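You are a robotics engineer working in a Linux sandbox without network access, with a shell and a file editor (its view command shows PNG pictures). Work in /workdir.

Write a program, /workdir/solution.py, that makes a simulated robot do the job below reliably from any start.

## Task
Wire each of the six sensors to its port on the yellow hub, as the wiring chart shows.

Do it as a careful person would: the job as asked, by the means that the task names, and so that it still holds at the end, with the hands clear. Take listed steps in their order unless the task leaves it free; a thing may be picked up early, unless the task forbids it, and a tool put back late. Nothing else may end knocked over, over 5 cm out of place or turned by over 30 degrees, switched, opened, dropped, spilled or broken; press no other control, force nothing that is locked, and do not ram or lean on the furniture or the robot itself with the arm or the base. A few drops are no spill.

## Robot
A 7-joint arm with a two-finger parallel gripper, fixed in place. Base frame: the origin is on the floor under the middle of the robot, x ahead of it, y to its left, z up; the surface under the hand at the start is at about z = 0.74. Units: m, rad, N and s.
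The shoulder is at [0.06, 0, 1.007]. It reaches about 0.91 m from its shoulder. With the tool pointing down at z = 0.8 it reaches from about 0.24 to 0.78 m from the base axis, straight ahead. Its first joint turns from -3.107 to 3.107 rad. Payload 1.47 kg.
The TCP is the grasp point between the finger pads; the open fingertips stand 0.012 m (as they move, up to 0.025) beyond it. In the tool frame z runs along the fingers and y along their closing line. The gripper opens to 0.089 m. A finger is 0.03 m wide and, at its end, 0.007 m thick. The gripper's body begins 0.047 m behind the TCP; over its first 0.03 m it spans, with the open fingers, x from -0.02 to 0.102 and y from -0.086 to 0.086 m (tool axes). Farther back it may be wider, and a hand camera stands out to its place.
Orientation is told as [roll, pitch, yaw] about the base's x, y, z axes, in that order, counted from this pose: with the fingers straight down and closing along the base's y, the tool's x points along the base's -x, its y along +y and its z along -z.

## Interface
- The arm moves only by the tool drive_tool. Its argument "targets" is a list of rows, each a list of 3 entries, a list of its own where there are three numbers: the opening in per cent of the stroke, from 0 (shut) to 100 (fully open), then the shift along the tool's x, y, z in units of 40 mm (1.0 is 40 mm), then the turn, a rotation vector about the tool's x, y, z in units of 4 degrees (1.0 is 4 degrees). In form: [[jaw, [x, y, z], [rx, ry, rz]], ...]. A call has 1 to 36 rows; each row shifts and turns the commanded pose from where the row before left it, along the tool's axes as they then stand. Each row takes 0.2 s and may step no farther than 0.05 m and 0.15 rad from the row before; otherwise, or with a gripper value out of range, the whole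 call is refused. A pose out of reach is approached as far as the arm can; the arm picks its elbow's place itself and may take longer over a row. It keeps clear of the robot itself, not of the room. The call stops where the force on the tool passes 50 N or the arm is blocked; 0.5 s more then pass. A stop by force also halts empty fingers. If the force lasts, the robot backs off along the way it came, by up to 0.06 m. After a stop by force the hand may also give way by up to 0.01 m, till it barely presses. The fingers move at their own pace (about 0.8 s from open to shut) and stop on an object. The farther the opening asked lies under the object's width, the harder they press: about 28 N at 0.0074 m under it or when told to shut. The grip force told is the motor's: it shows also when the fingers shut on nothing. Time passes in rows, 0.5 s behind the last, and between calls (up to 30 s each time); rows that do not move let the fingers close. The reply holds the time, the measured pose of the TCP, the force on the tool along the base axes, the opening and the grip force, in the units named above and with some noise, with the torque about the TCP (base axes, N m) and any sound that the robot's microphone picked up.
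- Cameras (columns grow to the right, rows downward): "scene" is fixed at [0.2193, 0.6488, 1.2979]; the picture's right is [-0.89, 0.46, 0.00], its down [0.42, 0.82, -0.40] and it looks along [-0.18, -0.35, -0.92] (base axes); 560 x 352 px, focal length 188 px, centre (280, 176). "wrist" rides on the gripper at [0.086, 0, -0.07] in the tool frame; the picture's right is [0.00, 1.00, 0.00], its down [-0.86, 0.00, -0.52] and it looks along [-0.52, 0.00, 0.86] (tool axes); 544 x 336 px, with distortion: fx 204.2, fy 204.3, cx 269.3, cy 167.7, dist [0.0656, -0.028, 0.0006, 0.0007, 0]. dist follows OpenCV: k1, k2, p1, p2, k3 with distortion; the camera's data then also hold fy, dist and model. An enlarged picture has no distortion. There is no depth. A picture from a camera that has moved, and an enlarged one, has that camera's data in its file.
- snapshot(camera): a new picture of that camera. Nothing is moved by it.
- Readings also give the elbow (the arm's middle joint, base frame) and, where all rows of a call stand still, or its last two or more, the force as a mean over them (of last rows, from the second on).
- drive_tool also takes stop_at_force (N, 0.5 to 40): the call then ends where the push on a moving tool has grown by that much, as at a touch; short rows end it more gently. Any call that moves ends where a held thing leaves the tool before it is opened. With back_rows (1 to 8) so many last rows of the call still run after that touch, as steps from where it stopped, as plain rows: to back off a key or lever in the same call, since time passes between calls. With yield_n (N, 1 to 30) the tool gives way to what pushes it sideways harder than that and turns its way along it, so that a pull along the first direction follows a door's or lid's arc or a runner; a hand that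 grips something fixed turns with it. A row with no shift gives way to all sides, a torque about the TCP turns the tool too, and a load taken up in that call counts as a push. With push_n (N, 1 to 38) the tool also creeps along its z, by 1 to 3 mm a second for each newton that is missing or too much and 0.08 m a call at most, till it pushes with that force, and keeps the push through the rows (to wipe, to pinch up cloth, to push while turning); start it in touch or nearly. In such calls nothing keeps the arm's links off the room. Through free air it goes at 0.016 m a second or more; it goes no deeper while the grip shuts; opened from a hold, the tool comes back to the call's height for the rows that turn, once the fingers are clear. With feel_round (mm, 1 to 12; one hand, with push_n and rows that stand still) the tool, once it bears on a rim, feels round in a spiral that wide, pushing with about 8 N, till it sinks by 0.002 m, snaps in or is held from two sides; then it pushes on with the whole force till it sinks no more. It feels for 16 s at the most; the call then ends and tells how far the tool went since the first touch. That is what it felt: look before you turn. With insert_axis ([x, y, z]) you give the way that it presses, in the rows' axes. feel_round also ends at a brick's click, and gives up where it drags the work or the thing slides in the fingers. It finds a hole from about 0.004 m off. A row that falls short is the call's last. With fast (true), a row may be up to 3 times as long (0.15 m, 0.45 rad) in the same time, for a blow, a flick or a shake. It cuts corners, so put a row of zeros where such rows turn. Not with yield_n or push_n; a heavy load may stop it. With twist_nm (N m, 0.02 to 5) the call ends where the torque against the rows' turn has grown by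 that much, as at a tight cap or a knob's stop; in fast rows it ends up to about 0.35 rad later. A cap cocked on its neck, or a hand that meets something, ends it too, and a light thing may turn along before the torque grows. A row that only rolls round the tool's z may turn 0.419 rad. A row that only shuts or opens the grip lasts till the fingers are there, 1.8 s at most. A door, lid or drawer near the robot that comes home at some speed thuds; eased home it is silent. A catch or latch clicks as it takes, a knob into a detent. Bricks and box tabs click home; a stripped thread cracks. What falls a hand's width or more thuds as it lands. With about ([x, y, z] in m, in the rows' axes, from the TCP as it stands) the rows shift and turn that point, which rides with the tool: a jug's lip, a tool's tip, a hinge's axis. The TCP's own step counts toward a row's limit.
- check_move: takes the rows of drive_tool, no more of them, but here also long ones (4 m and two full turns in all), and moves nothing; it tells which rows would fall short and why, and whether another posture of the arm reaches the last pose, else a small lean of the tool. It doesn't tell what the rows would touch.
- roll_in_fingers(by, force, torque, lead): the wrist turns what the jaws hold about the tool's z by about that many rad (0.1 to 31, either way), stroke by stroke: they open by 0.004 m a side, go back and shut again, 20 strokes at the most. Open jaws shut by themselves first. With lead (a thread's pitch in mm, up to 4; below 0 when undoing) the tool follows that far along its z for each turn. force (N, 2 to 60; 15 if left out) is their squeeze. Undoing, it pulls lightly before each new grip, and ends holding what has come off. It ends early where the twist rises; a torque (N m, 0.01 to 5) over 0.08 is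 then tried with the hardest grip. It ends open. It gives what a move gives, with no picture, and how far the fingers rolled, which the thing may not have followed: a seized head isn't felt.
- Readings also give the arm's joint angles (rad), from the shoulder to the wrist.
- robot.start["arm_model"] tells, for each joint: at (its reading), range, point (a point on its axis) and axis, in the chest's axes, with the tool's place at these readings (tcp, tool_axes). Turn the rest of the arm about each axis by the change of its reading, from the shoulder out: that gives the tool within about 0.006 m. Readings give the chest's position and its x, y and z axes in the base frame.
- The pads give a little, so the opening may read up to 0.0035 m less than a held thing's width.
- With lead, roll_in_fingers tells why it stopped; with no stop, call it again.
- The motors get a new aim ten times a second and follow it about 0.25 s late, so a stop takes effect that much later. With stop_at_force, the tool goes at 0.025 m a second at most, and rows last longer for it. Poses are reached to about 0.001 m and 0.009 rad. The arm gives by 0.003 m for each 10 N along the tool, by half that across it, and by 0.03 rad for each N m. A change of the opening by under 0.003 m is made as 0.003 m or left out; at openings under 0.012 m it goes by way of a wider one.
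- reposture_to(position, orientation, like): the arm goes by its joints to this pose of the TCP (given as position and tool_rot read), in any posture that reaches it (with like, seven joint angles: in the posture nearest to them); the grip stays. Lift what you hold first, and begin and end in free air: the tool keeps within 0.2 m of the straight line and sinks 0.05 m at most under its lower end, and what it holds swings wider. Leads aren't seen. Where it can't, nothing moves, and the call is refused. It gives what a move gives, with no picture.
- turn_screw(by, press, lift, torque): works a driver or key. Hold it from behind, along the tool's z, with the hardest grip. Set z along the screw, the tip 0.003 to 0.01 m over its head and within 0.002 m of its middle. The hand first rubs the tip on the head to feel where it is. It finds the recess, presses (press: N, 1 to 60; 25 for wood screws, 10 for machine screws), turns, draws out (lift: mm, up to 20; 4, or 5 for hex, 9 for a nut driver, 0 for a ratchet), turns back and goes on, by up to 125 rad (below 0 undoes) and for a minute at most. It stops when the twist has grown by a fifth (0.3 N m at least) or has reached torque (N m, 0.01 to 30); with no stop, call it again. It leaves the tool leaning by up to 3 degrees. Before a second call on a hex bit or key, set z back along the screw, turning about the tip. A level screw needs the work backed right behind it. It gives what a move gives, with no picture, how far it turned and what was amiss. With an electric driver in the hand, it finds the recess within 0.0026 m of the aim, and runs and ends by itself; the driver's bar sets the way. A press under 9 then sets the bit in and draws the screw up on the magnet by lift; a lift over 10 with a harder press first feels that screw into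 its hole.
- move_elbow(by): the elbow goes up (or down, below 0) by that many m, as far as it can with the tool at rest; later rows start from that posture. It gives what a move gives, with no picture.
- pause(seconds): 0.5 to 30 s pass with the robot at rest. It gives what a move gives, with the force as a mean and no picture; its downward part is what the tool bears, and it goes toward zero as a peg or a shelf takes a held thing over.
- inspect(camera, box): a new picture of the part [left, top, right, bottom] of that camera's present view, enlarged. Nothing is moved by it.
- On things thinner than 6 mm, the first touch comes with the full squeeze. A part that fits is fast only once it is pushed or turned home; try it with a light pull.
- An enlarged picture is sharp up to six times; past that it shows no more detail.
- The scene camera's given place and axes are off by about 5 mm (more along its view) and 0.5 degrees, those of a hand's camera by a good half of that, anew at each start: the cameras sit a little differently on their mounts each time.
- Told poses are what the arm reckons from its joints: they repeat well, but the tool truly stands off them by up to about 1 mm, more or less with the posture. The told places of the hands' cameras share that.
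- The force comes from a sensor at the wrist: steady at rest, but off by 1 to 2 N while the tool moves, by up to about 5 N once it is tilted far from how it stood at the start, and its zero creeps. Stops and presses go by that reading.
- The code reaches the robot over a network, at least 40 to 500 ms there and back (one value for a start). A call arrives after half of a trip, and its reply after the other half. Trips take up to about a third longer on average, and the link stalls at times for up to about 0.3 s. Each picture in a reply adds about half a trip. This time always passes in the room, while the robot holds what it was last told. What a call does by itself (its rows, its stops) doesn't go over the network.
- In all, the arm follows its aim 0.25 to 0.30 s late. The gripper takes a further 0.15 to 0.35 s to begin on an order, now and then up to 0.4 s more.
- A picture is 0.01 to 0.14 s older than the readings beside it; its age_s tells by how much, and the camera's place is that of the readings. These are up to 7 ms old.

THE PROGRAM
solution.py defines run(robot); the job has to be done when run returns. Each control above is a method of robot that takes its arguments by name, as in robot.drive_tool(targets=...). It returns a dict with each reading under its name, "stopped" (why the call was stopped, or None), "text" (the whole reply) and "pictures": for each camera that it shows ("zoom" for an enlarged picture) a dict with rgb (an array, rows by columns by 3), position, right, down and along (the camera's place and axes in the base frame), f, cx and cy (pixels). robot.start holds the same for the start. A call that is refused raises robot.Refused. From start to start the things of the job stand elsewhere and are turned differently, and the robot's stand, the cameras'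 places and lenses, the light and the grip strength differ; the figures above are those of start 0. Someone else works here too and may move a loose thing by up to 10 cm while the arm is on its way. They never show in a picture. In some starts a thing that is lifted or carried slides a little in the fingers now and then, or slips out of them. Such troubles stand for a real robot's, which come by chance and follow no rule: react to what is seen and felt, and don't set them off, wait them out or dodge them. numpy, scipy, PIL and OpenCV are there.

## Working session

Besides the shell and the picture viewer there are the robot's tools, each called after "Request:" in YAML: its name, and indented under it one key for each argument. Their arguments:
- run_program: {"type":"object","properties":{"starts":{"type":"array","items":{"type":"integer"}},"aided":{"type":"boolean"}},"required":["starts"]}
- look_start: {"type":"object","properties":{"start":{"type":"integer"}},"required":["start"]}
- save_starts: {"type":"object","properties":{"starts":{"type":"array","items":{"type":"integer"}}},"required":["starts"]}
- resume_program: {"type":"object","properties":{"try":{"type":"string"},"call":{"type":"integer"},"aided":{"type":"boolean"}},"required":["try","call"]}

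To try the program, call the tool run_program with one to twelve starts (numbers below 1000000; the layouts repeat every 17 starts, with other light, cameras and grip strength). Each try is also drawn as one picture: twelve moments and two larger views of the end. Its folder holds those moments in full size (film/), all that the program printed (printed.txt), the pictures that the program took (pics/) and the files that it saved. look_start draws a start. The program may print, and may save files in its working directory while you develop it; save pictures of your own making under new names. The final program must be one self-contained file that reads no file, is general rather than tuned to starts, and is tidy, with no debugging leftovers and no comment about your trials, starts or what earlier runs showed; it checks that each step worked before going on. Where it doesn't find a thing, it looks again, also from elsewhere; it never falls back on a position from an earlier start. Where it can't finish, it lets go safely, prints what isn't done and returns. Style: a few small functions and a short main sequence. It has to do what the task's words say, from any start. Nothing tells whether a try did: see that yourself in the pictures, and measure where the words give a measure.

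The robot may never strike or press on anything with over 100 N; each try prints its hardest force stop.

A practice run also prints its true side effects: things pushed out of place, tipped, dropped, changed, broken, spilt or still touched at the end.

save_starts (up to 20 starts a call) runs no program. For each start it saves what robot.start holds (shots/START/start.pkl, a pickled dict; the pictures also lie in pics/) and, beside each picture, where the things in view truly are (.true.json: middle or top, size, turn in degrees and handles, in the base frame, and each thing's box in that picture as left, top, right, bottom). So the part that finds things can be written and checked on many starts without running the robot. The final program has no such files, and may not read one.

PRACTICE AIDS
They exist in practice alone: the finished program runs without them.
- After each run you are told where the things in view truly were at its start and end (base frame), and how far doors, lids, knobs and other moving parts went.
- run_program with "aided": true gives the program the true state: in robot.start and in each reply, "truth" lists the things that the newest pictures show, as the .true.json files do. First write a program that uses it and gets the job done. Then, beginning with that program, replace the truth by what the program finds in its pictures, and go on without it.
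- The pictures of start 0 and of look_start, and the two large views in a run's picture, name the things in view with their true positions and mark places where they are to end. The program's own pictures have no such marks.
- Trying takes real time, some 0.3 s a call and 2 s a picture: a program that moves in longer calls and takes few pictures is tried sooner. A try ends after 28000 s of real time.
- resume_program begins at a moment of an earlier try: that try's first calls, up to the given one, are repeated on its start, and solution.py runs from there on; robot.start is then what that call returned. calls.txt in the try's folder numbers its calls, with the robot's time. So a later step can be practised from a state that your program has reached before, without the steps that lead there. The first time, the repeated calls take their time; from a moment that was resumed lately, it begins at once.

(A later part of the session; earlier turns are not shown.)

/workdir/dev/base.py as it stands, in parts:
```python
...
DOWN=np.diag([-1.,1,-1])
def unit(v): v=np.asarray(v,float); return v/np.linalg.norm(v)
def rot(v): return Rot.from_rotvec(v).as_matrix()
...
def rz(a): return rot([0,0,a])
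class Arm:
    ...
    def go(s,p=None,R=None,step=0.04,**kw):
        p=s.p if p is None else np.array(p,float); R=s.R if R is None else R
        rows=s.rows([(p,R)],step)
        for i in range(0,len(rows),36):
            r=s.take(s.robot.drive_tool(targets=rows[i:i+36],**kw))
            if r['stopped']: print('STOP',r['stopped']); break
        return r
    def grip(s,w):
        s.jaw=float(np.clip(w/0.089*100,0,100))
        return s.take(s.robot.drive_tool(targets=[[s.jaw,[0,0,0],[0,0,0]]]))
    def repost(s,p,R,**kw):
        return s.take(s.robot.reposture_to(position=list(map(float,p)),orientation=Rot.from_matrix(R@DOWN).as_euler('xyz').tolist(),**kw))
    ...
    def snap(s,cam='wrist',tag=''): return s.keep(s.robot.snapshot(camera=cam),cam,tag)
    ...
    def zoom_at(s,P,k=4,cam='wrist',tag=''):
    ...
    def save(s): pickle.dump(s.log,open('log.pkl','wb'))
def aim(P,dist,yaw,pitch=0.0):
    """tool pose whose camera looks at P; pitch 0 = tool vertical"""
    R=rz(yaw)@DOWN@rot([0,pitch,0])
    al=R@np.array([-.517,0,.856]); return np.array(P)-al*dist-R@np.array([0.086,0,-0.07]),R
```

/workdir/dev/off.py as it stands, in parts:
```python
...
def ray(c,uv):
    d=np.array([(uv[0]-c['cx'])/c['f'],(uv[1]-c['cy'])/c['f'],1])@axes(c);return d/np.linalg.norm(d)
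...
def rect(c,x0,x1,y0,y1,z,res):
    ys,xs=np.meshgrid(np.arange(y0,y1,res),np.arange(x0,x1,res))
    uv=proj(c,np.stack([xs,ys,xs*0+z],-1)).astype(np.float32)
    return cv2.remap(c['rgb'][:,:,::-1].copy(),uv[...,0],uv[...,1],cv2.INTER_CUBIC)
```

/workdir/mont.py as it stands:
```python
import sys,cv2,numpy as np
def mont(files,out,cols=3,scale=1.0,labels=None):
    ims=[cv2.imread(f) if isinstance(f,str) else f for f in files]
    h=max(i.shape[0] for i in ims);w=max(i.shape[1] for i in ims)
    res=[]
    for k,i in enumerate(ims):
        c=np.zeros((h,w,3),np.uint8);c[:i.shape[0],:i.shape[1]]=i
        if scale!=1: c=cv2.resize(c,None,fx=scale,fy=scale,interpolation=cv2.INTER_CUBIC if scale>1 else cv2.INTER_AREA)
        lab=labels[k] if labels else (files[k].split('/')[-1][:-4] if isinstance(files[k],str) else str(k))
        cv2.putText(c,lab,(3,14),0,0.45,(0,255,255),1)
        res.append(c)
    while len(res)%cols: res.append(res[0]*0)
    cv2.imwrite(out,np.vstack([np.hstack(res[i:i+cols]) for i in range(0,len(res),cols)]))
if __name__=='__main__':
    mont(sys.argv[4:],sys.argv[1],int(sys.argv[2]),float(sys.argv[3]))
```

View /workdir/v/a.png

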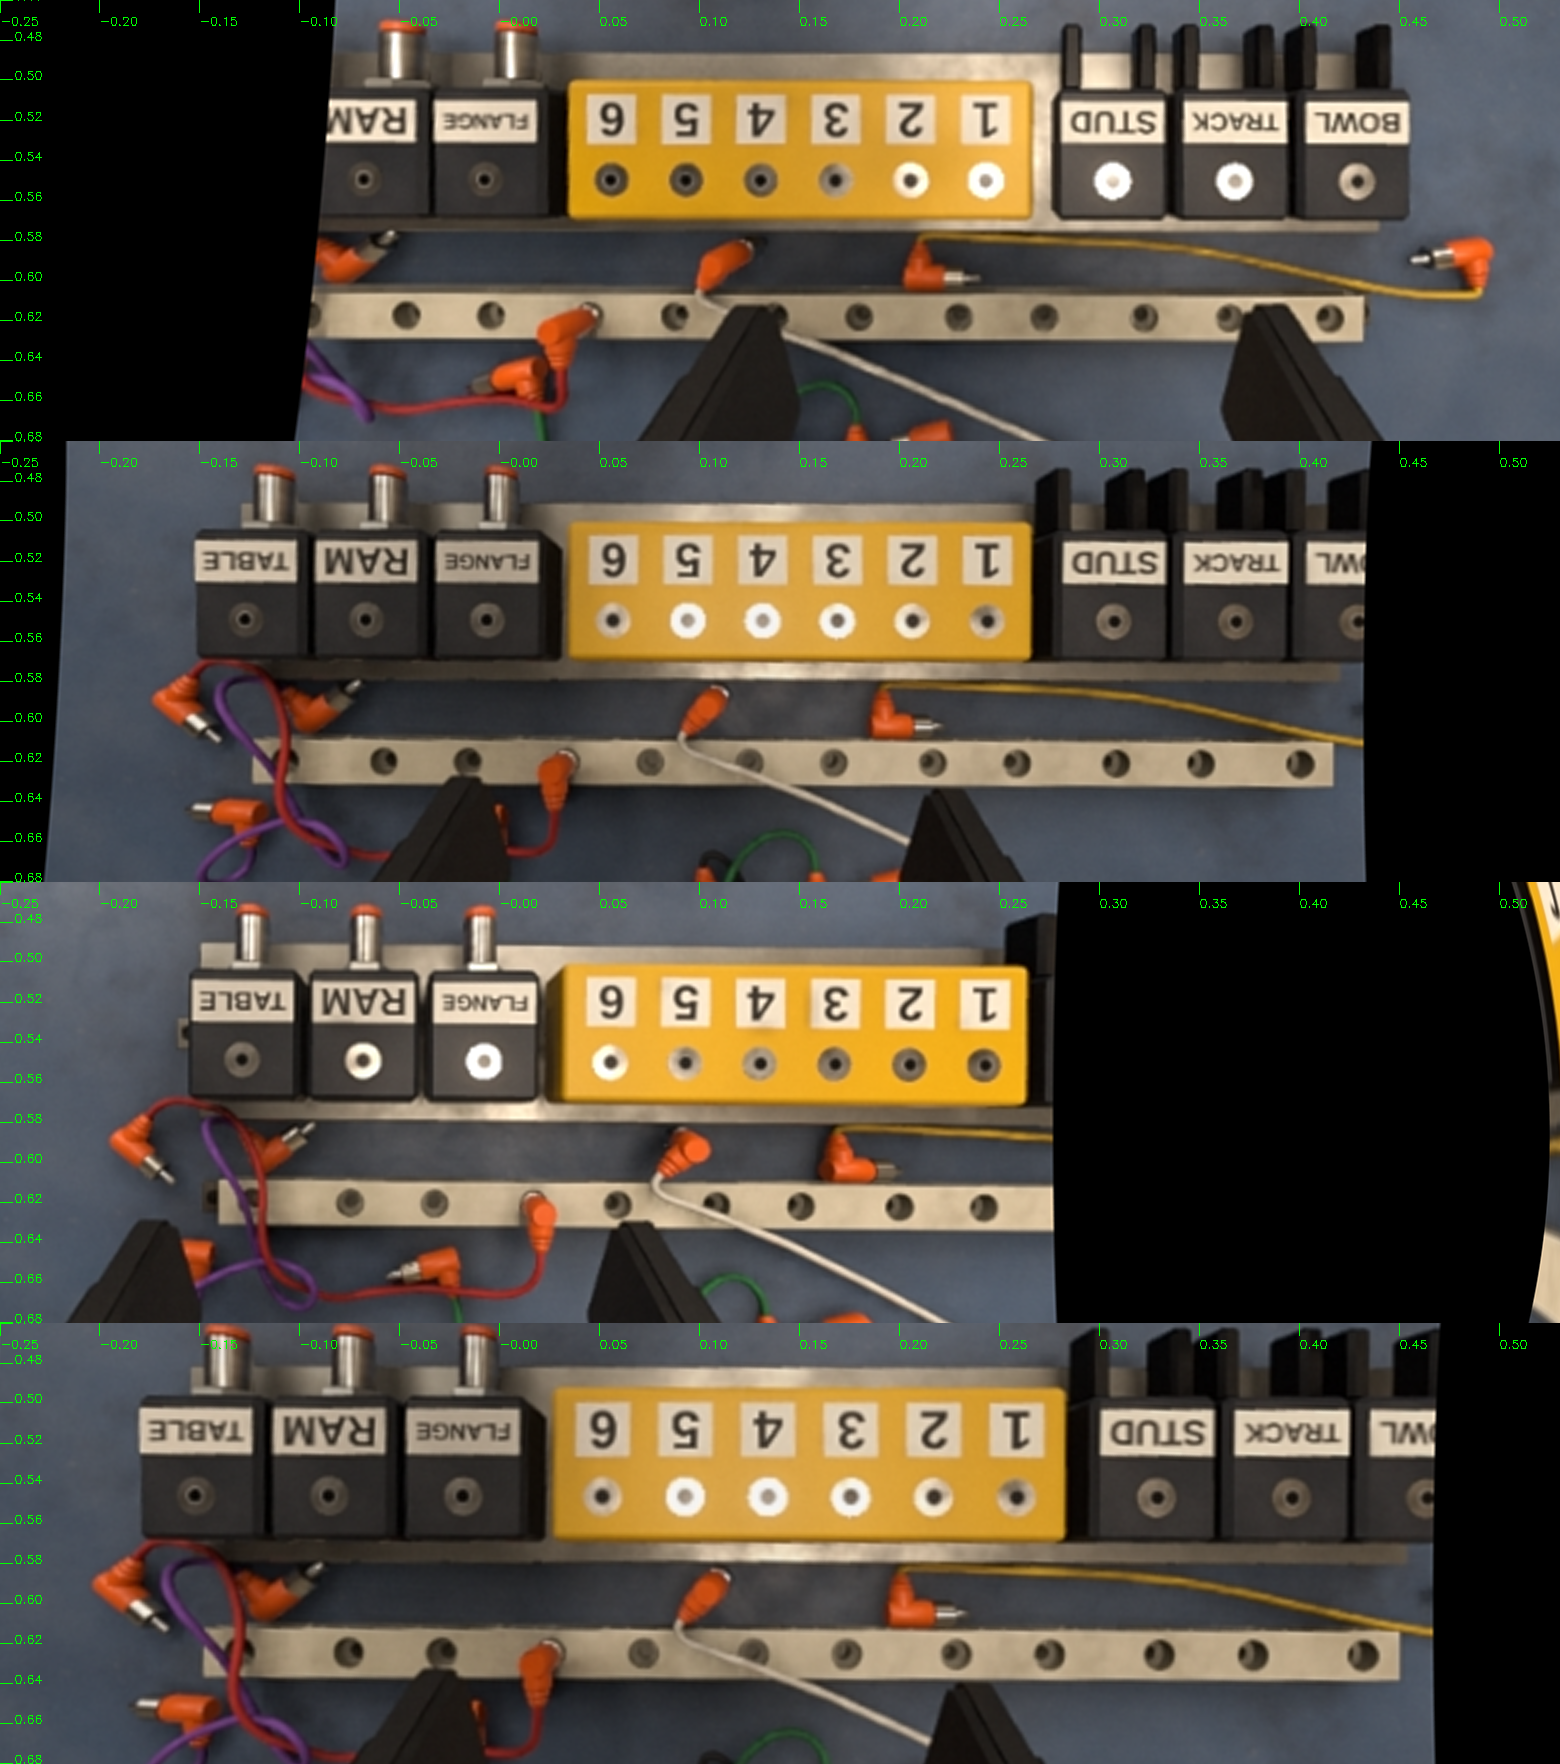

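```bash
cd /workdir; cat >> dev/base.py <<'E'
class Kin:
    def __init__(s,start):
        m=start['arm_model']; s.at=np.array(m['at']); s.lim=np.array(m['range']); C=np.array(start['chest position'])
        s.pt=np.array(m['point'])+C; s.ax=np.array([unit(a) for a in m['axis']]); s.tcp=np.array(m['tcp'])+C
        s.R0=Rot.from_matrix(np.array(m['tool_axes']).T).as_matrix()
    def fk(s,q):
        R=np.eye(3);t=np.zeros(3);P=[];A=[]
        for i in range(7):
            P.append(R@s.pt[i]+t);A.append(R@s.ax[i]); Q=cv2.Rodrigues(s.ax[i]*(q[i]-s.at[i]))[0]
            t=t+R@(s.pt[i]-Q@s.pt[i]);R=R@Q
        return R@s.tcp+t,R@s.R0,np.array(P),np.array(A)
    def ik(s,p,R,q,iters=60):
        q=np.array(q,float);free=[0,1,3,4,5,6]
        for _ in range(iters):
            p0,R0,P,A=s.fk(q); e=np.r_[p-p0,0.3*cv2.Rodrigues(R@R0.T)[0].ravel()]
            if np.linalg.norm(e)<1e-4: return q
            J=np.vstack([np.cross(A,p0-P).T,0.3*A.T])[:,free]
            d=J.T@np.linalg.solve(J@J.T+1e-4*np.eye(6),e); q[free]+=d*min(1,0.4/np.abs(d).max())
        return None
    def posture(s,p,R):
        w=p-0.25*R[:,2]; az=np.arctan2(w[1],w[0]-0.06)
        q=np.array([az,0.2,0,1.6,0,1.4,0.]); p0,R0,_,_=s.fk(q)
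        z=R0[:,2]; c=np.cross(z,R[:,2]); Rm=rot(c/max(np.linalg.norm(c),1e-9)*np.arccos(np.clip(z@R[:,2],-1,1)))@R0
        q[6]=np.arctan2(Rm[:,1]@R[:,0],Rm[:,0]@R[:,0])
        q=s.ik(p,R,q)
        if q is not None: q[6]=(q[6]+np.pi)%(2*np.pi)-np.pi
        return q
def jump(a,K,p,R):
    p=np.array(p,float);q=K.posture(p,R); print('want',q)
    try: r=a.repost(p,R,like=np.clip(q,K.lim[:,0],K.lim[:,1]).tolist()); print(' got',r['joint angles'],r['t'],a.p-p,r['stopped'])
    except Exception as e: print('refused',e)
def frame(z,x):
    z=unit(z);x=unit(np.array(x)-z*(z@x));return np.array([x,np.cross(z,x),z]).T
E
cat > dev/e2.py <<'E'
def run(robot):
    a=Arm(robot);K=Kin(robot.start)
    c=robot.start['pictures']['scene']
    # start 3
    P=c['position']+0.33*c['along']-0.05*c['down']; print(P)
    z=unit([0.9,0.45,0]); z=unit(z-c['along']*(z@c['along']))
    for x in (-c['along'],np.cross(z,c['along'])):
        jump(a,K,P,frame(z,x))
        for w in (0.089,0.03,0.014,0):
            a.grip(w); a.zoom_at(a.p-0.03*a.R[:,2],3,'scene','grip')
        a.zoom_at(a.p-0.1*a.R[:,2],1.5,'scene','grip')
        a.zoom_at(a.p+0.0*a.R[:,2],6,'scene','grip')
    a.grip(0.089)
    o=np.array([0.55*.7071-0.15*.7071*0,0,0])
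    th=np.pi/4;ex=np.array([np.cos(th),np.sin(th),0]);ey=np.array([-np.sin(th),np.cos(th),0])
    H=np.array([0.39,0.39,0.787])
    for yaw,pitch,d in ((np.pi,0.3,0.3),(np.pi,0,0.2),(np.pi/2,0.2,0.25),(-np.pi/2,0.2,0.25),(0.7,0.,0.25),(-0.7,0,0.25),(np.pi+.6,-0.3,0.22),(np.pi-.6,0.45,0.22)):
        p,R=aim(H+0.03*ex,d,yaw+th,pitch)
        jump(a,K,p,R); a.snap(tag='cal')
        for s in (-0.2,-0.07,0.07,0.2): a.zoom_at(H+0.03*ex+s*ey,2.5,tag='cal')
    a.save()
E
cat dev/base.py dev/e2.py > solution.py; python3 - <<'E'
import pickle,sys
exec(open('/workdir/dev/base.py').read())
exec(open('/workdir/dev/off.py').read())
for i in (3,):
    d=pickle.load(open(f'/workdir/shots/{i}/start.pkl','rb'));K=Kin(d);print(K.fk(d['joint angles'])[:2],d['position'])
    c=d['pictures']['scene']
    r=ray(c,(351,548-352));print(c['position']+r*(0.787-c['position'][2])/r[2])
    print(K.fk([0.368, 1.072, 0.002, 0.422, 0.187, 2.086, -2.716])[0], K.fk(np.zeros(7)))
    print(K.posture(np.array([.5,0,.9]),rz(2.)@DOWN))
E
```

```text
(array([0.4507, 0.2102, 1.0537]), array([[-1.    , -0.0013,  0.0033],
       [-0.0013,  1.    ,  0.0014],
       [-0.0033,  0.0014, -1.    ]])) [0.4504, 0.2097, 1.0528]
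[0.4888 0.3288 0.787 ]
[0.5857 0.2536 0.9535] (array([-0.0409, -0.    ,  1.8894]), array([[-1.    , -0.    ,  0.    ],
       [ 0.    , -1.    ,  0.0001],
       [ 0.    ,  0.0001,  1.    ]]), array([[ 0.0601,  0.    ,  1.0071],
       [ 0.0601,  0.    ,  1.0071],
       [ 0.0601,  0.    ,  1.3001],
       [ 0.1126,  0.    ,  1.3001],
       [ 0.0351,  0.    ,  1.6427],
       [ 0.0351,  0.    ,  1.6427],
       [-0.0409, -0.    ,  1.7396]]), array([[ 0.    ,  0.    ,  1.    ],
       [-0.0001,  1.    ,  0.    ],
       [ 0.    ,  0.    ,  1.    ],
       [-0.    ,  1.    , -0.    ],
       [-0.    ,  0.    ,  1.    ],
       [ 0.0001,  1.    , -0.    ],
       [ 0.    ,  0.0001,  1.    ]]))
[ 0.0001 -0.0141  0.      2.2615 -0.      0.8942  1.1417]
```

```bash
cd /workdir; python3 - <<'E'
exec(open('/workdir/dev/off.py').read())
ims=[]
for i in range(17):
    d=pickle.load(open(f'/workdir/shots/{i}/start.pkl','rb'));c=d['pictures']['scene']
    im=rect(c,0.0,1.0,-0.9,0.9,0.787,0.003)
    ims.append(im)
mont(ims,'v/a.png',3,1,[str(i) for i in range(17)])
E
```

```text
(no output)
```

View /workdir/v/a.png

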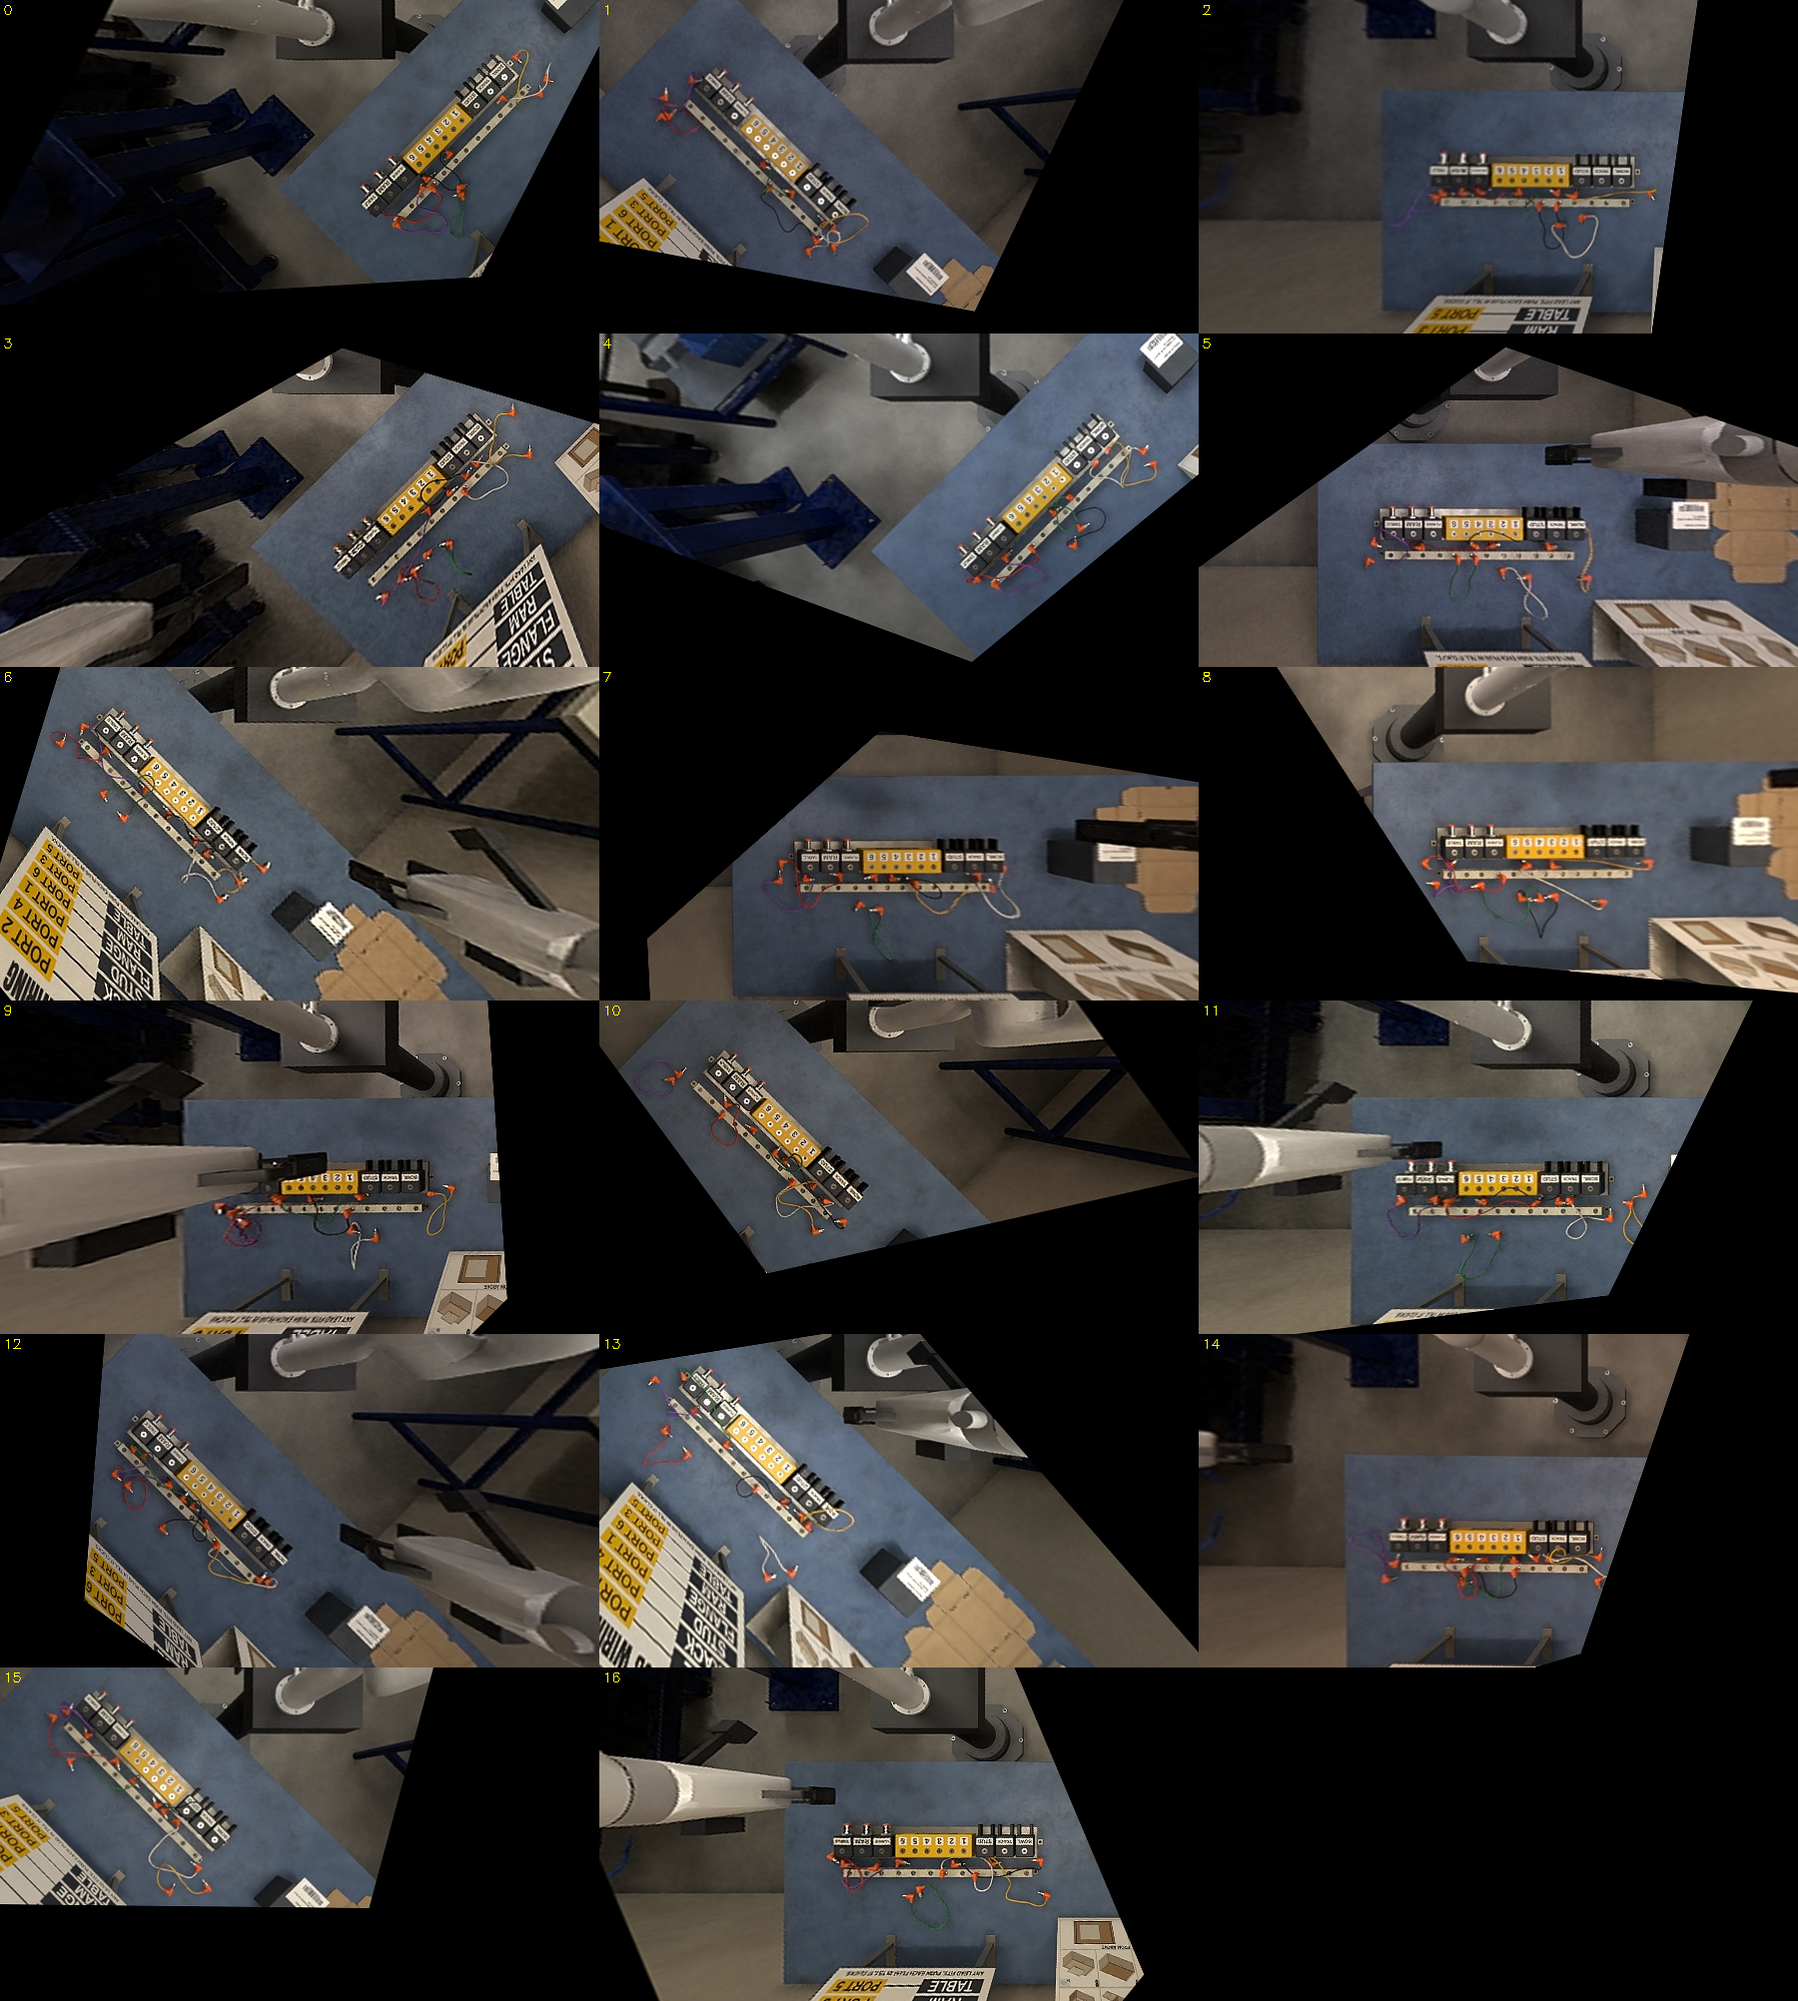

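```bash
cd /workdir; sed -i 's/H=np.array(\[0.39,0.39,0.787\])/H=np.array([0.497,0.35,0.787])/' dev/e2.py; cat dev/base.py dev/e2.py > solution.py
```

```text
(no output)
```

Request:
run_program:
  starts: [3]
  aided: true

```text
start 3: the program ran to its end; ended at 65 s after 71 calls; force stops 0; side effects: none; picture: runs/004_start3/film.png
truly, at the start (base frame, m): yellow sensor lead middle [0.324, 0.601, 0.762]; orange sensor plug middle [0.35, 0.691, 0.747], turned 92.0 degrees; orange sensor plug middle [0.215, 0.637, 0.747], turned 91.0 degrees; white sensor lead middle [0.43, 0.569, 0.759]; orange sensor plug middle [0.376, 0.53, 0.749], turned 61.0 degrees; orange sensor plug middle [0.466, 0.498, 0.765], turned -45.0 degrees; black sensor lead middle [0.436, 0.439, 0.814]; orange sensor plug middle [0.415, 0.495, 0.748], turned 64.0 degrees; orange sensor plug middle [0.47, 0.447, 0.749], turned 43.0 degrees; green sensor lead middle [0.697, 0.461, 0.755]; orange sensor plug middle [0.65, 0.431, 0.747], turned 11.0 degrees; orange sensor plug middle [0.674, 0.38, 0.752], turned 59.0 degrees; red sensor lead middle [0.778, 0.346, 0.744]; orange sensor plug middle [0.729, 0.341, 0.747], turned -148.0 degrees; orange sensor plug middle [0.751, 0.296, 0.746], turned -169.0 degrees; purple sensor lead middle [0.689, 0.321, 0.759]
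truly, at the end (base frame, m): yellow sensor lead middle [0.324, 0.601, 0.762]; orange sensor plug middle [0.35, 0.691, 0.747], turned 92.0 degrees; orange sensor plug middle [0.215, 0.637, 0.747], turned 91.0 degrees; white sensor lead middle [0.43, 0.569, 0.759]; orange sensor plug middle [0.376, 0.53, 0.749], turned 61.0 degrees; orange sensor plug middle [0.466, 0.498, 0.765], turned -45.0 degrees; black sensor lead middle [0.436, 0.439, 0.814]; orange sensor plug middle [0.415, 0.495, 0.748], turned 64.0 degrees; orange sensor plug middle [0.47, 0.447, 0.749], turned 43.0 degrees; green sensor lead middle [0.697, 0.461, 0.755]; orange sensor plug middle [0.65, 0.431, 0.747], turned 11.0 degrees; orange sensor plug middle [0.674, 0.38, 0.752], turned 59.0 degrees; red sensor lead middle [0.778, 0.346, 0.744]; orange sensor plug middle [0.729, 0.341, 0.747], turned -148.0 degrees; purple sensor lead middle [0.689, 0.321, 0.759]; orange sensor plug middle [0.544, 0.367, 0.751], turned -135.0 degrees
[0.4639 0.5774 1.0756]
want [ 1.0549  0.4361  0.      1.9917 -2.8335  1.3112  2.3377]
refused it found no way there; nothing moved
want [ 1.0548  0.436   0.      1.9918 -2.8336  1.3112  0.767 ]
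refused it found no way there; nothing moved
want [ 0.6734  0.2156  0.      1.8154  0.0455  0.8128 -0.1384]
 got [0.723, 0.216, -0.052, 1.813, 0.059, 0.815, -0.147] 23.0 [-0.0003  0.0001 -0.0003] None
want [ 0.6841  0.5315  0.      1.545   0.0001  1.065  -0.1014]
 got [0.67, 0.532, 0.019, 1.546, -0.014, 1.065, -0.093] 26.4 [-0.0002  0.0001 -0.001 ] None
want [ 0.7288  0.4223  0.      1.5825 -0.2206  1.1347  1.6075]
 got [0.742, 0.426, -0.016, 1.576, -0.211, 1.141, 1.599] 31.1 [-0.0001  0.0001  0.0004] None
want [ 0.6319  0.4463  0.      1.538   0.2126  1.1961 -1.8062]
 got [0.583, 0.449, 0.061, 1.536, 0.182, 1.194, -1.791] 37.7 [ 0.0002 -0.0002 -0.0002] None
want [0.6254 0.3312 0.     1.7193 0.     1.091  2.2816]
 got [0.656, 0.333, -0.038, 1.716, 0.019, 1.094, 2.265] 45.0 [ 0.0003 -0.      0.    ] None
want [ 0.7248  0.3106  0.      1.7486  0.      1.0824 -2.5022]
 got [0.682, 0.309, 0.047, 1.751, -0.016, 1.082, -2.491] 53.2 [-0.0004 -0.0003  0.0002] None
want [ 0.8077  0.9862  0.      0.7461 -0.1627  1.6615 -0.5719]
 got [0.812, 0.988, -0.009, 0.742, -0.155, 1.665, -0.572] 58.2 [-0.0002 -0.0001 -0.0003] None
want [ 0.7459  0.1845  0.      2.1343 -0.5141  0.4895  0.9768]
 got [0.747, 0.183, -0.003, 2.136, -0.515, 0.489, 0.981] 62.7 [-0.0001 -0.0008 -0.0002] None
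```

```bash
cd /workdir; P=$(ls -d runs/*|tail -1)/pics; python3 mont.py v/a.png 3 1 $(ls $P/*.png | sed -n 3,14p)
```

```text
(no output)
```

View /workdir/v/a.png

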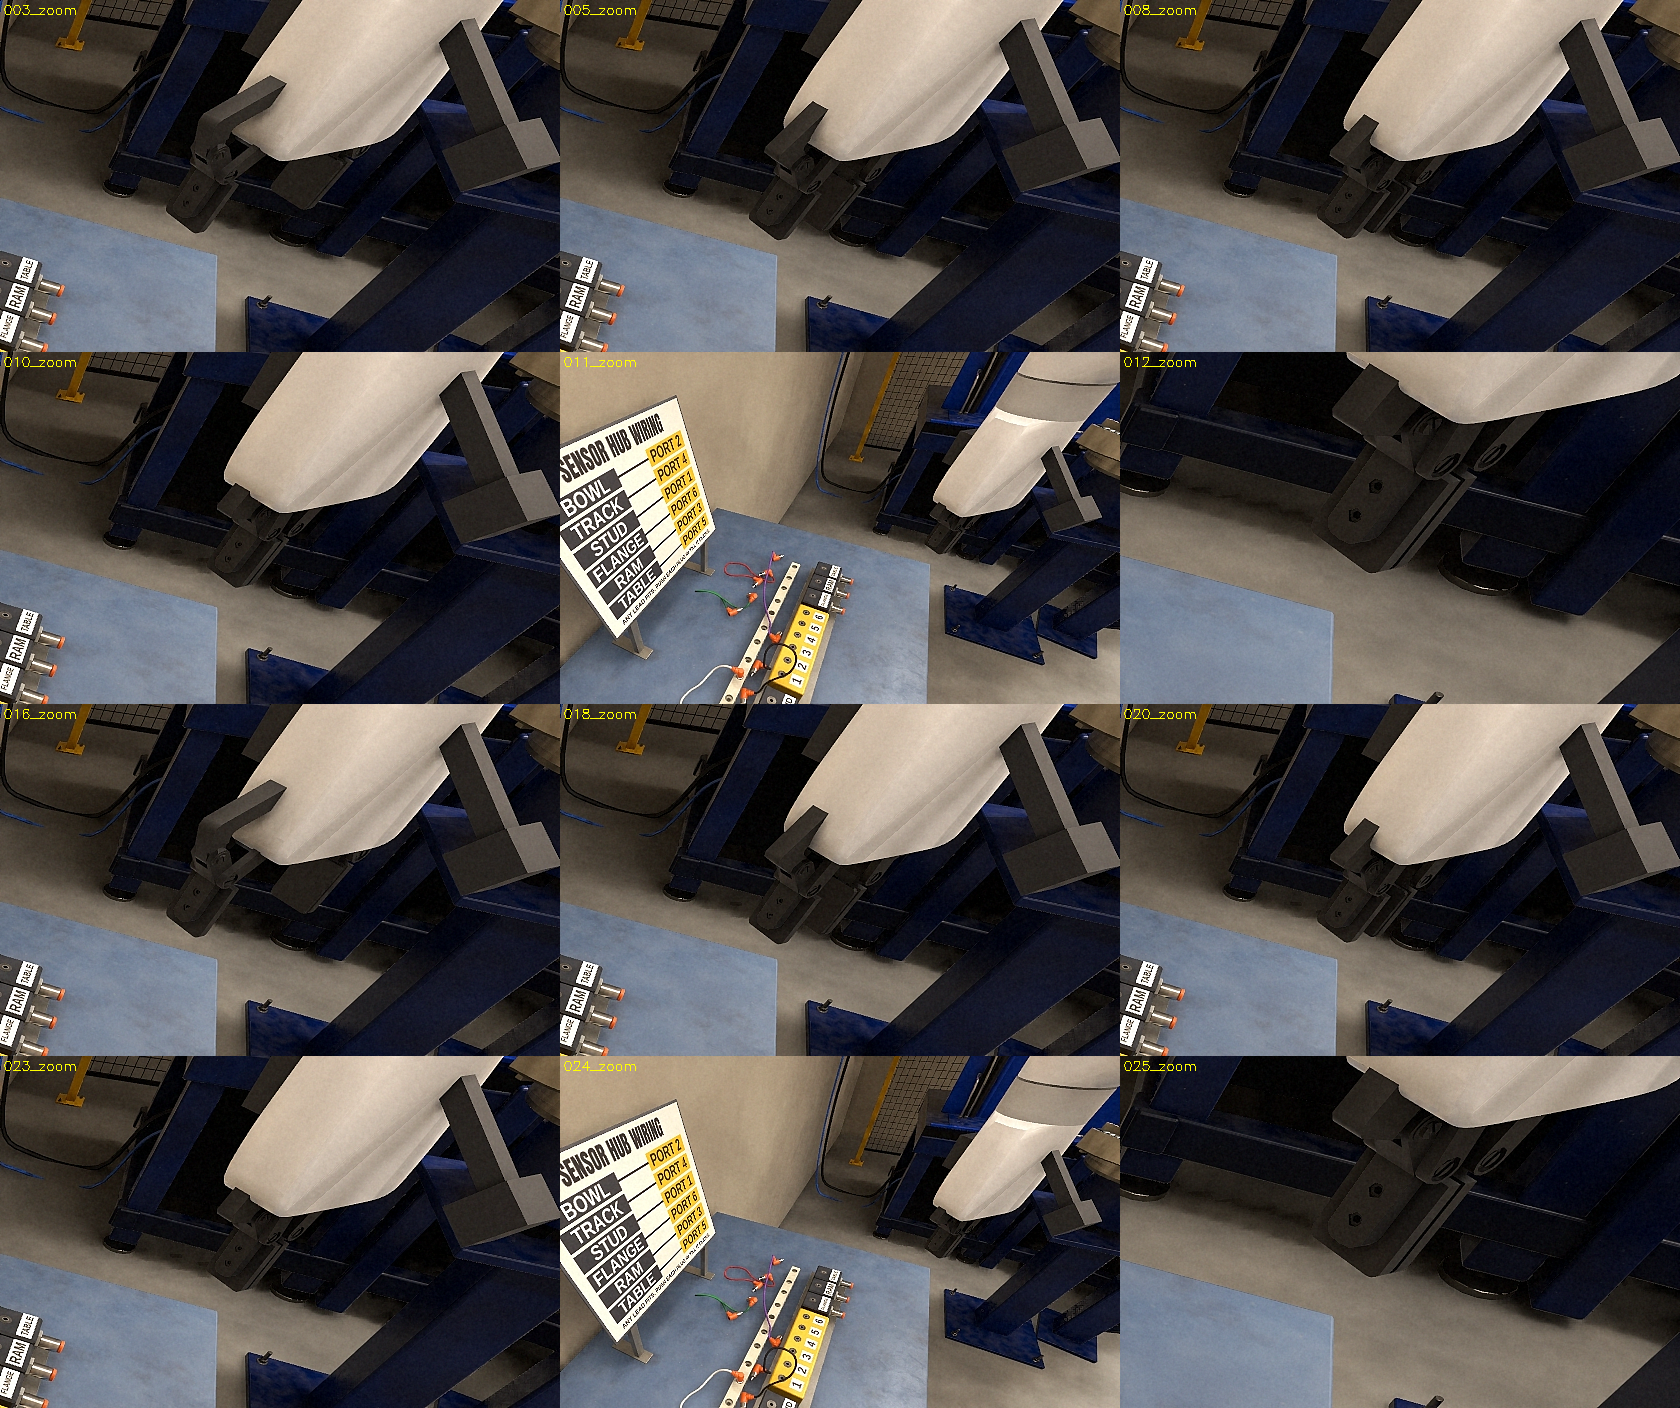

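```bash
cd /workdir; cat > dev/e3.py <<'E'
def run(robot):
    a=Arm(robot);K=Kin(robot.start)
    c=robot.start['pictures']['scene']
    P=np.array([0.38,0.42,1.02]);los=unit(P-c['position'])
    z=unit(np.array([0,0,-1.])+los*los[2])
    for x in (los,np.cross(z,los)):
        jump(a,K,P,frame(z,x))
        for w in (0.089,0.03,0.011):
            a.grip(w); a.zoom_at(a.p-0.025*a.R[:,2],2.5,'scene','grip')
        a.zoom_at(a.p-0.1*a.R[:,2],1.2,'scene','grip')
        a.zoom_at(a.p+0.0*a.R[:,2],5,'scene','grip')
    a.grip(0.089)
    th=np.pi/4
    for P,views in (([0.35,0.691,0.747],((np.pi,0.5,0.2),(np.pi/2,0.3,0.18),(-np.pi/2,0.3,0.18))),([0.466,0.498,0.765],((np.pi,0,0.17),(np.pi/2,0,0.17),(-np.pi/2,0,0.17),(np.pi,0.5,0.2)))):
        for yaw,pitch,d in views:
            p,R=aim(P,d,yaw+th,pitch); p=p-0.02*R[:,0]*0
            jump(a,K,p,R); a.zoom_at(P,5,tag='plug')
    jump(a,K,[0.33,0.22,0.85],rz(np.pi+th)@DOWN)
    for w in (0,0.011,0.02,0.03,0.05,0.089):
        a.grip(w);a.go([0.33,0.22,0.772]);r=a.go([0.33,0.22,0.745],step=0.002,stop_at_force=3)
        print(w,r['opening'],r['position'],r['ft_force']);a.go([0.33,0.22,0.785])
    a.save()
E
cat dev/base.py dev/e3.py > solution.py
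```

```text
(no output)
```

Request:
run_program:
  starts: [3]

```text
start 3: the program ran to its end; ended at 83 s after 57 calls; force stops 0; side effects: none; picture: runs/005_start3/film.png
truly, at the start (base frame, m): yellow sensor lead middle [0.324, 0.601, 0.762]; orange sensor plug middle [0.35, 0.691, 0.747], turned 92.0 degrees; orange sensor plug middle [0.215, 0.637, 0.747], turned 91.0 degrees; white sensor lead middle [0.43, 0.569, 0.759]; orange sensor plug middle [0.376, 0.53, 0.749], turned 61.0 degrees; orange sensor plug middle [0.466, 0.498, 0.765], turned -45.0 degrees; black sensor lead middle [0.436, 0.439, 0.814]; orange sensor plug middle [0.415, 0.495, 0.748], turned 64.0 degrees; orange sensor plug middle [0.47, 0.447, 0.749], turned 43.0 degrees; green sensor lead middle [0.697, 0.461, 0.755]; orange sensor plug middle [0.65, 0.431, 0.747], turned 11.0 degrees; orange sensor plug middle [0.674, 0.38, 0.752], turned 59.0 degrees; red sensor lead middle [0.778, 0.346, 0.744]; orange sensor plug middle [0.729, 0.341, 0.747], turned -148.0 degrees; orange sensor plug middle [0.751, 0.296, 0.746], turned -169.0 degrees; purple sensor lead middle [0.689, 0.321, 0.759]
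truly, at the end (base frame, m): yellow sensor lead middle [0.324, 0.601, 0.762]; orange sensor plug middle [0.35, 0.691, 0.747], turned 92.0 degrees; orange sensor plug middle [0.215, 0.637, 0.747], turned 91.0 degrees; white sensor lead middle [0.43, 0.569, 0.759]; orange sensor plug middle [0.376, 0.53, 0.749], turned 61.0 degrees; orange sensor plug middle [0.466, 0.498, 0.765], turned -45.0 degrees; black sensor lead middle [0.428, 0.445, 0.816]; orange sensor plug middle [0.415, 0.495, 0.748], turned 64.0 degrees; orange sensor plug middle [0.451, 0.462, 0.749], turned 49.0 degrees; green sensor lead middle [0.697, 0.461, 0.755]; orange sensor plug middle [0.65, 0.431, 0.747], turned 11.0 degrees; orange sensor plug middle [0.674, 0.38, 0.752], turned 59.0 degrees; red sensor lead middle [0.778, 0.346, 0.744]; orange sensor plug middle [0.729, 0.341, 0.747], turned -148.0 degrees; purple sensor lead middle [0.689, 0.321, 0.759]; orange sensor plug middle [0.544, 0.367, 0.751], turned -135.0 degrees
0.835  1.2427 2.8265]
 got [0.656, 0.124, -0.037, 1.895, 0.838, 1.251, 2.826] 14.5 [-0.0002 -0.0001  0.0004] None
want [ 1.2178  0.7182  0.      1.5408 -0.4642  0.4654  0.8056]
 got [1.206, 0.717, 0.014, 1.541, -0.482, 0.463, 0.813] 26.7 [-0.0001  0.0006  0.0003] None
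want None
refused '>=' not supported between instances of 'NoneType' and 'float'
want [ 1.0653  1.2151  0.      0.5763  0.3013  1.2777 -1.368 ]
 got [1.051, 1.213, 0.051, 0.579, 0.251, 1.274, -1.353] 30.9 [-0.     -0.0003  0.0006] None
want [0.8867 0.7228 0.     1.3736 0.0001 1.0451 0.1013]
 got [0.88, 0.723, 0.009, 1.374, -0.007, 1.045, 0.106] 33.9 [-0.0002 -0.0001 -0.    ] None
want [0.884  0.715  0.     1.3869 0.0001 1.0397 1.6694]
 got [0.887, 0.712, -0.003, 1.393, 0.002, 1.035, 1.667] 37.0 [-0.0001 -0.0002  0.0006] None
want [ 0.8899  0.7162  0.      1.3848  0.0001  1.0405 -1.4663]
 got [0.86, 0.717, 0.04, 1.384, -0.033, 1.04, -1.45] 41.9 [0.0004 0.0001 0.0002] None
want [ 0.8803  0.358   0.      2.1081 -0.2521  0.183   0.3314]
 got [0.88, 0.358, 0.0, 2.107, -0.255, 0.183, 0.333] 45.3 [0.0003 0.0001 0.0005] None
want [ 0.6841 -0.2138  0.      2.6404 -0.0001  0.7149 -0.1013]
 got [0.667, -0.216, 0.017, 2.644, 0.003, 0.71, -0.106] 47.3 [ 0.     -0.0002 -0.0002] None
STOP stopped in row 6: the force on the tool changed by as much as was asked; the commanded pose now lies on the row's line, as far along as the tool got
0 0.0 [0.3303, 0.2204, 0.7646] [-0.2, -0.1, 0.7]
STOP stopped in row 6: the force on the tool changed by as much as was asked; the commanded pose now lies on the row's line, as far along as the tool got
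0.011 0.0109 [0.3299, 0.2199, 0.7652] [-0.2, -0.1, 0.3]
STOP stopped in row 6: the force on the tool changed by as much as was asked; the commanded pose now lies on the row's line, as far along as the tool got
0.02 0.0198 [0.3303, 0.2201, 0.7655] [-0.1, -0.2, 0.1]
STOP stopped in row 5: the force on the tool changed by as much as was asked; the commanded pose now lies on the row's line, as far along as the tool got
0.03 0.0301 [0.3301, 0.2207, 0.7653] [-0.2, -0.3, 0.3]
STOP stopped in row 7: the force on the tool changed by as much as was asked; the commanded pose now lies on the row's line, as far along as the tool got
0.05 0.0499 [0.3302, 0.2197, 0.7631] [-0.1, -0.4, 0.6]
STOP stopped in row 12: the force on the tool changed by as much as was asked; the commanded pose now lies on the row's line, as far along as the tool got
0.089 0.089 [0.33, 0.2201, 0.7523] [0.3, -0.6, 0.4]
```

```bash
cd /workdir; R=$(ls -d runs/*|tail -1); P=$R/pics; cat $R/printed.txt; python3 mont.py v/a.png 3 1 $(ls $P/*.png | sed -n 3,20p)
```

```text
want [0.6219 0.1207 0.     1.9004 0.835  1.2428 1.2558]
 got [0.623, 0.12, -0.002, 1.901, 0.834, 1.244, 1.258] 5.2 [-0.0002 -0.0005  0.0001] None
want [0.6219 0.1207 0.     1.9005 0.835  1.2427 2.8265]
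 got [0.656, 0.124, -0.037, 1.895, 0.838, 1.251, 2.826] 14.5 [-0.0002 -0.0001  0.0004] None
want [ 1.2178  0.7182  0.      1.5408 -0.4642  0.4654  0.8056]
 got [1.206, 0.717, 0.014, 1.541, -0.482, 0.463, 0.813] 26.7 [-0.0001  0.0006  0.0003] None
want None
refused '>=' not supported between instances of 'NoneType' and 'float'
want [ 1.0653  1.2151  0.      0.5763  0.3013  1.2777 -1.368 ]
 got [1.051, 1.213, 0.051, 0.579, 0.251, 1.274, -1.353] 30.9 [-0.     -0.0003  0.0006] None
want [0.8867 0.7228 0.     1.3736 0.0001 1.0451 0.1013]
 got [0.88, 0.723, 0.009, 1.374, -0.007, 1.045, 0.106] 33.9 [-0.0002 -0.0001 -0.    ] None
want [0.884  0.715  0.     1.3869 0.0001 1.0397 1.6694]
 got [0.887, 0.712, -0.003, 1.393, 0.002, 1.035, 1.667] 37.0 [-0.0001 -0.0002  0.0006] None
want [ 0.8899  0.7162  0.      1.3848  0.0001  1.0405 -1.4663]
 got [0.86, 0.717, 0.04, 1.384, -0.033, 1.04, -1.45] 41.9 [0.0004 0.0001 0.0002] None
want [ 0.8803  0.358   0.      2.1081 -0.2521  0.183   0.3314]
 got [0.88, 0.358, 0.0, 2.107, -0.255, 0.183, 0.333] 45.3 [0.0003 0.0001 0.0005] None
want [ 0.6841 -0.2138  0.      2.6404 -0.0001  0.7149 -0.1013]
 got [0.667, -0.216, 0.017, 2.644, 0.003, 0.71, -0.106] 47.3 [ 0.     -0.0002 -0.0002] None
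STOP stopped in row 6: the force on the tool changed by as much as was asked; the commanded pose now lies on the row's line, as far along as the tool got
0 0.0 [0.3303, 0.2204, 0.7646] [-0.2, -0.1, 0.7]
STOP stopped in row 6: the force on the tool changed by as much as was asked; the commanded pose now lies on the row's line, as far along as the tool got
0.011 0.0109 [0.3299, 0.2199, 0.7652] [-0.2, -0.1, 0.3]
STOP stopped in row 6: the force on the tool changed by as much as was asked; the commanded pose now lies on the row's line, as far along as the tool got
0.02 0.0198 [0.3303, 0.2201, 0.7655] [-0.1, -0.2, 0.1]
STOP stopped in row 5: the force on the tool changed by as much as was asked; the commanded pose now lies on the row's line, as far along as the tool got
0.03 0.0301 [0.3301, 0.2207, 0.7653] [-0.2, -0.3, 0.3]
STOP stopped in row 7: the force on the tool changed by as much as was asked; the commanded pose now lies on the row's line, as far along as the tool got
0.05 0.0499 [0.3302, 0.2197, 0.7631] [-0.1, -0.4, 0.6]
STOP stopped in row 12: the force on the tool changed by as much as was asked; the commanded pose now lies on the row's line, as far along as the tool got
0.089 0.089 [0.33, 0.2201, 0.7523] [0.3, -0.6, 0.4]
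```

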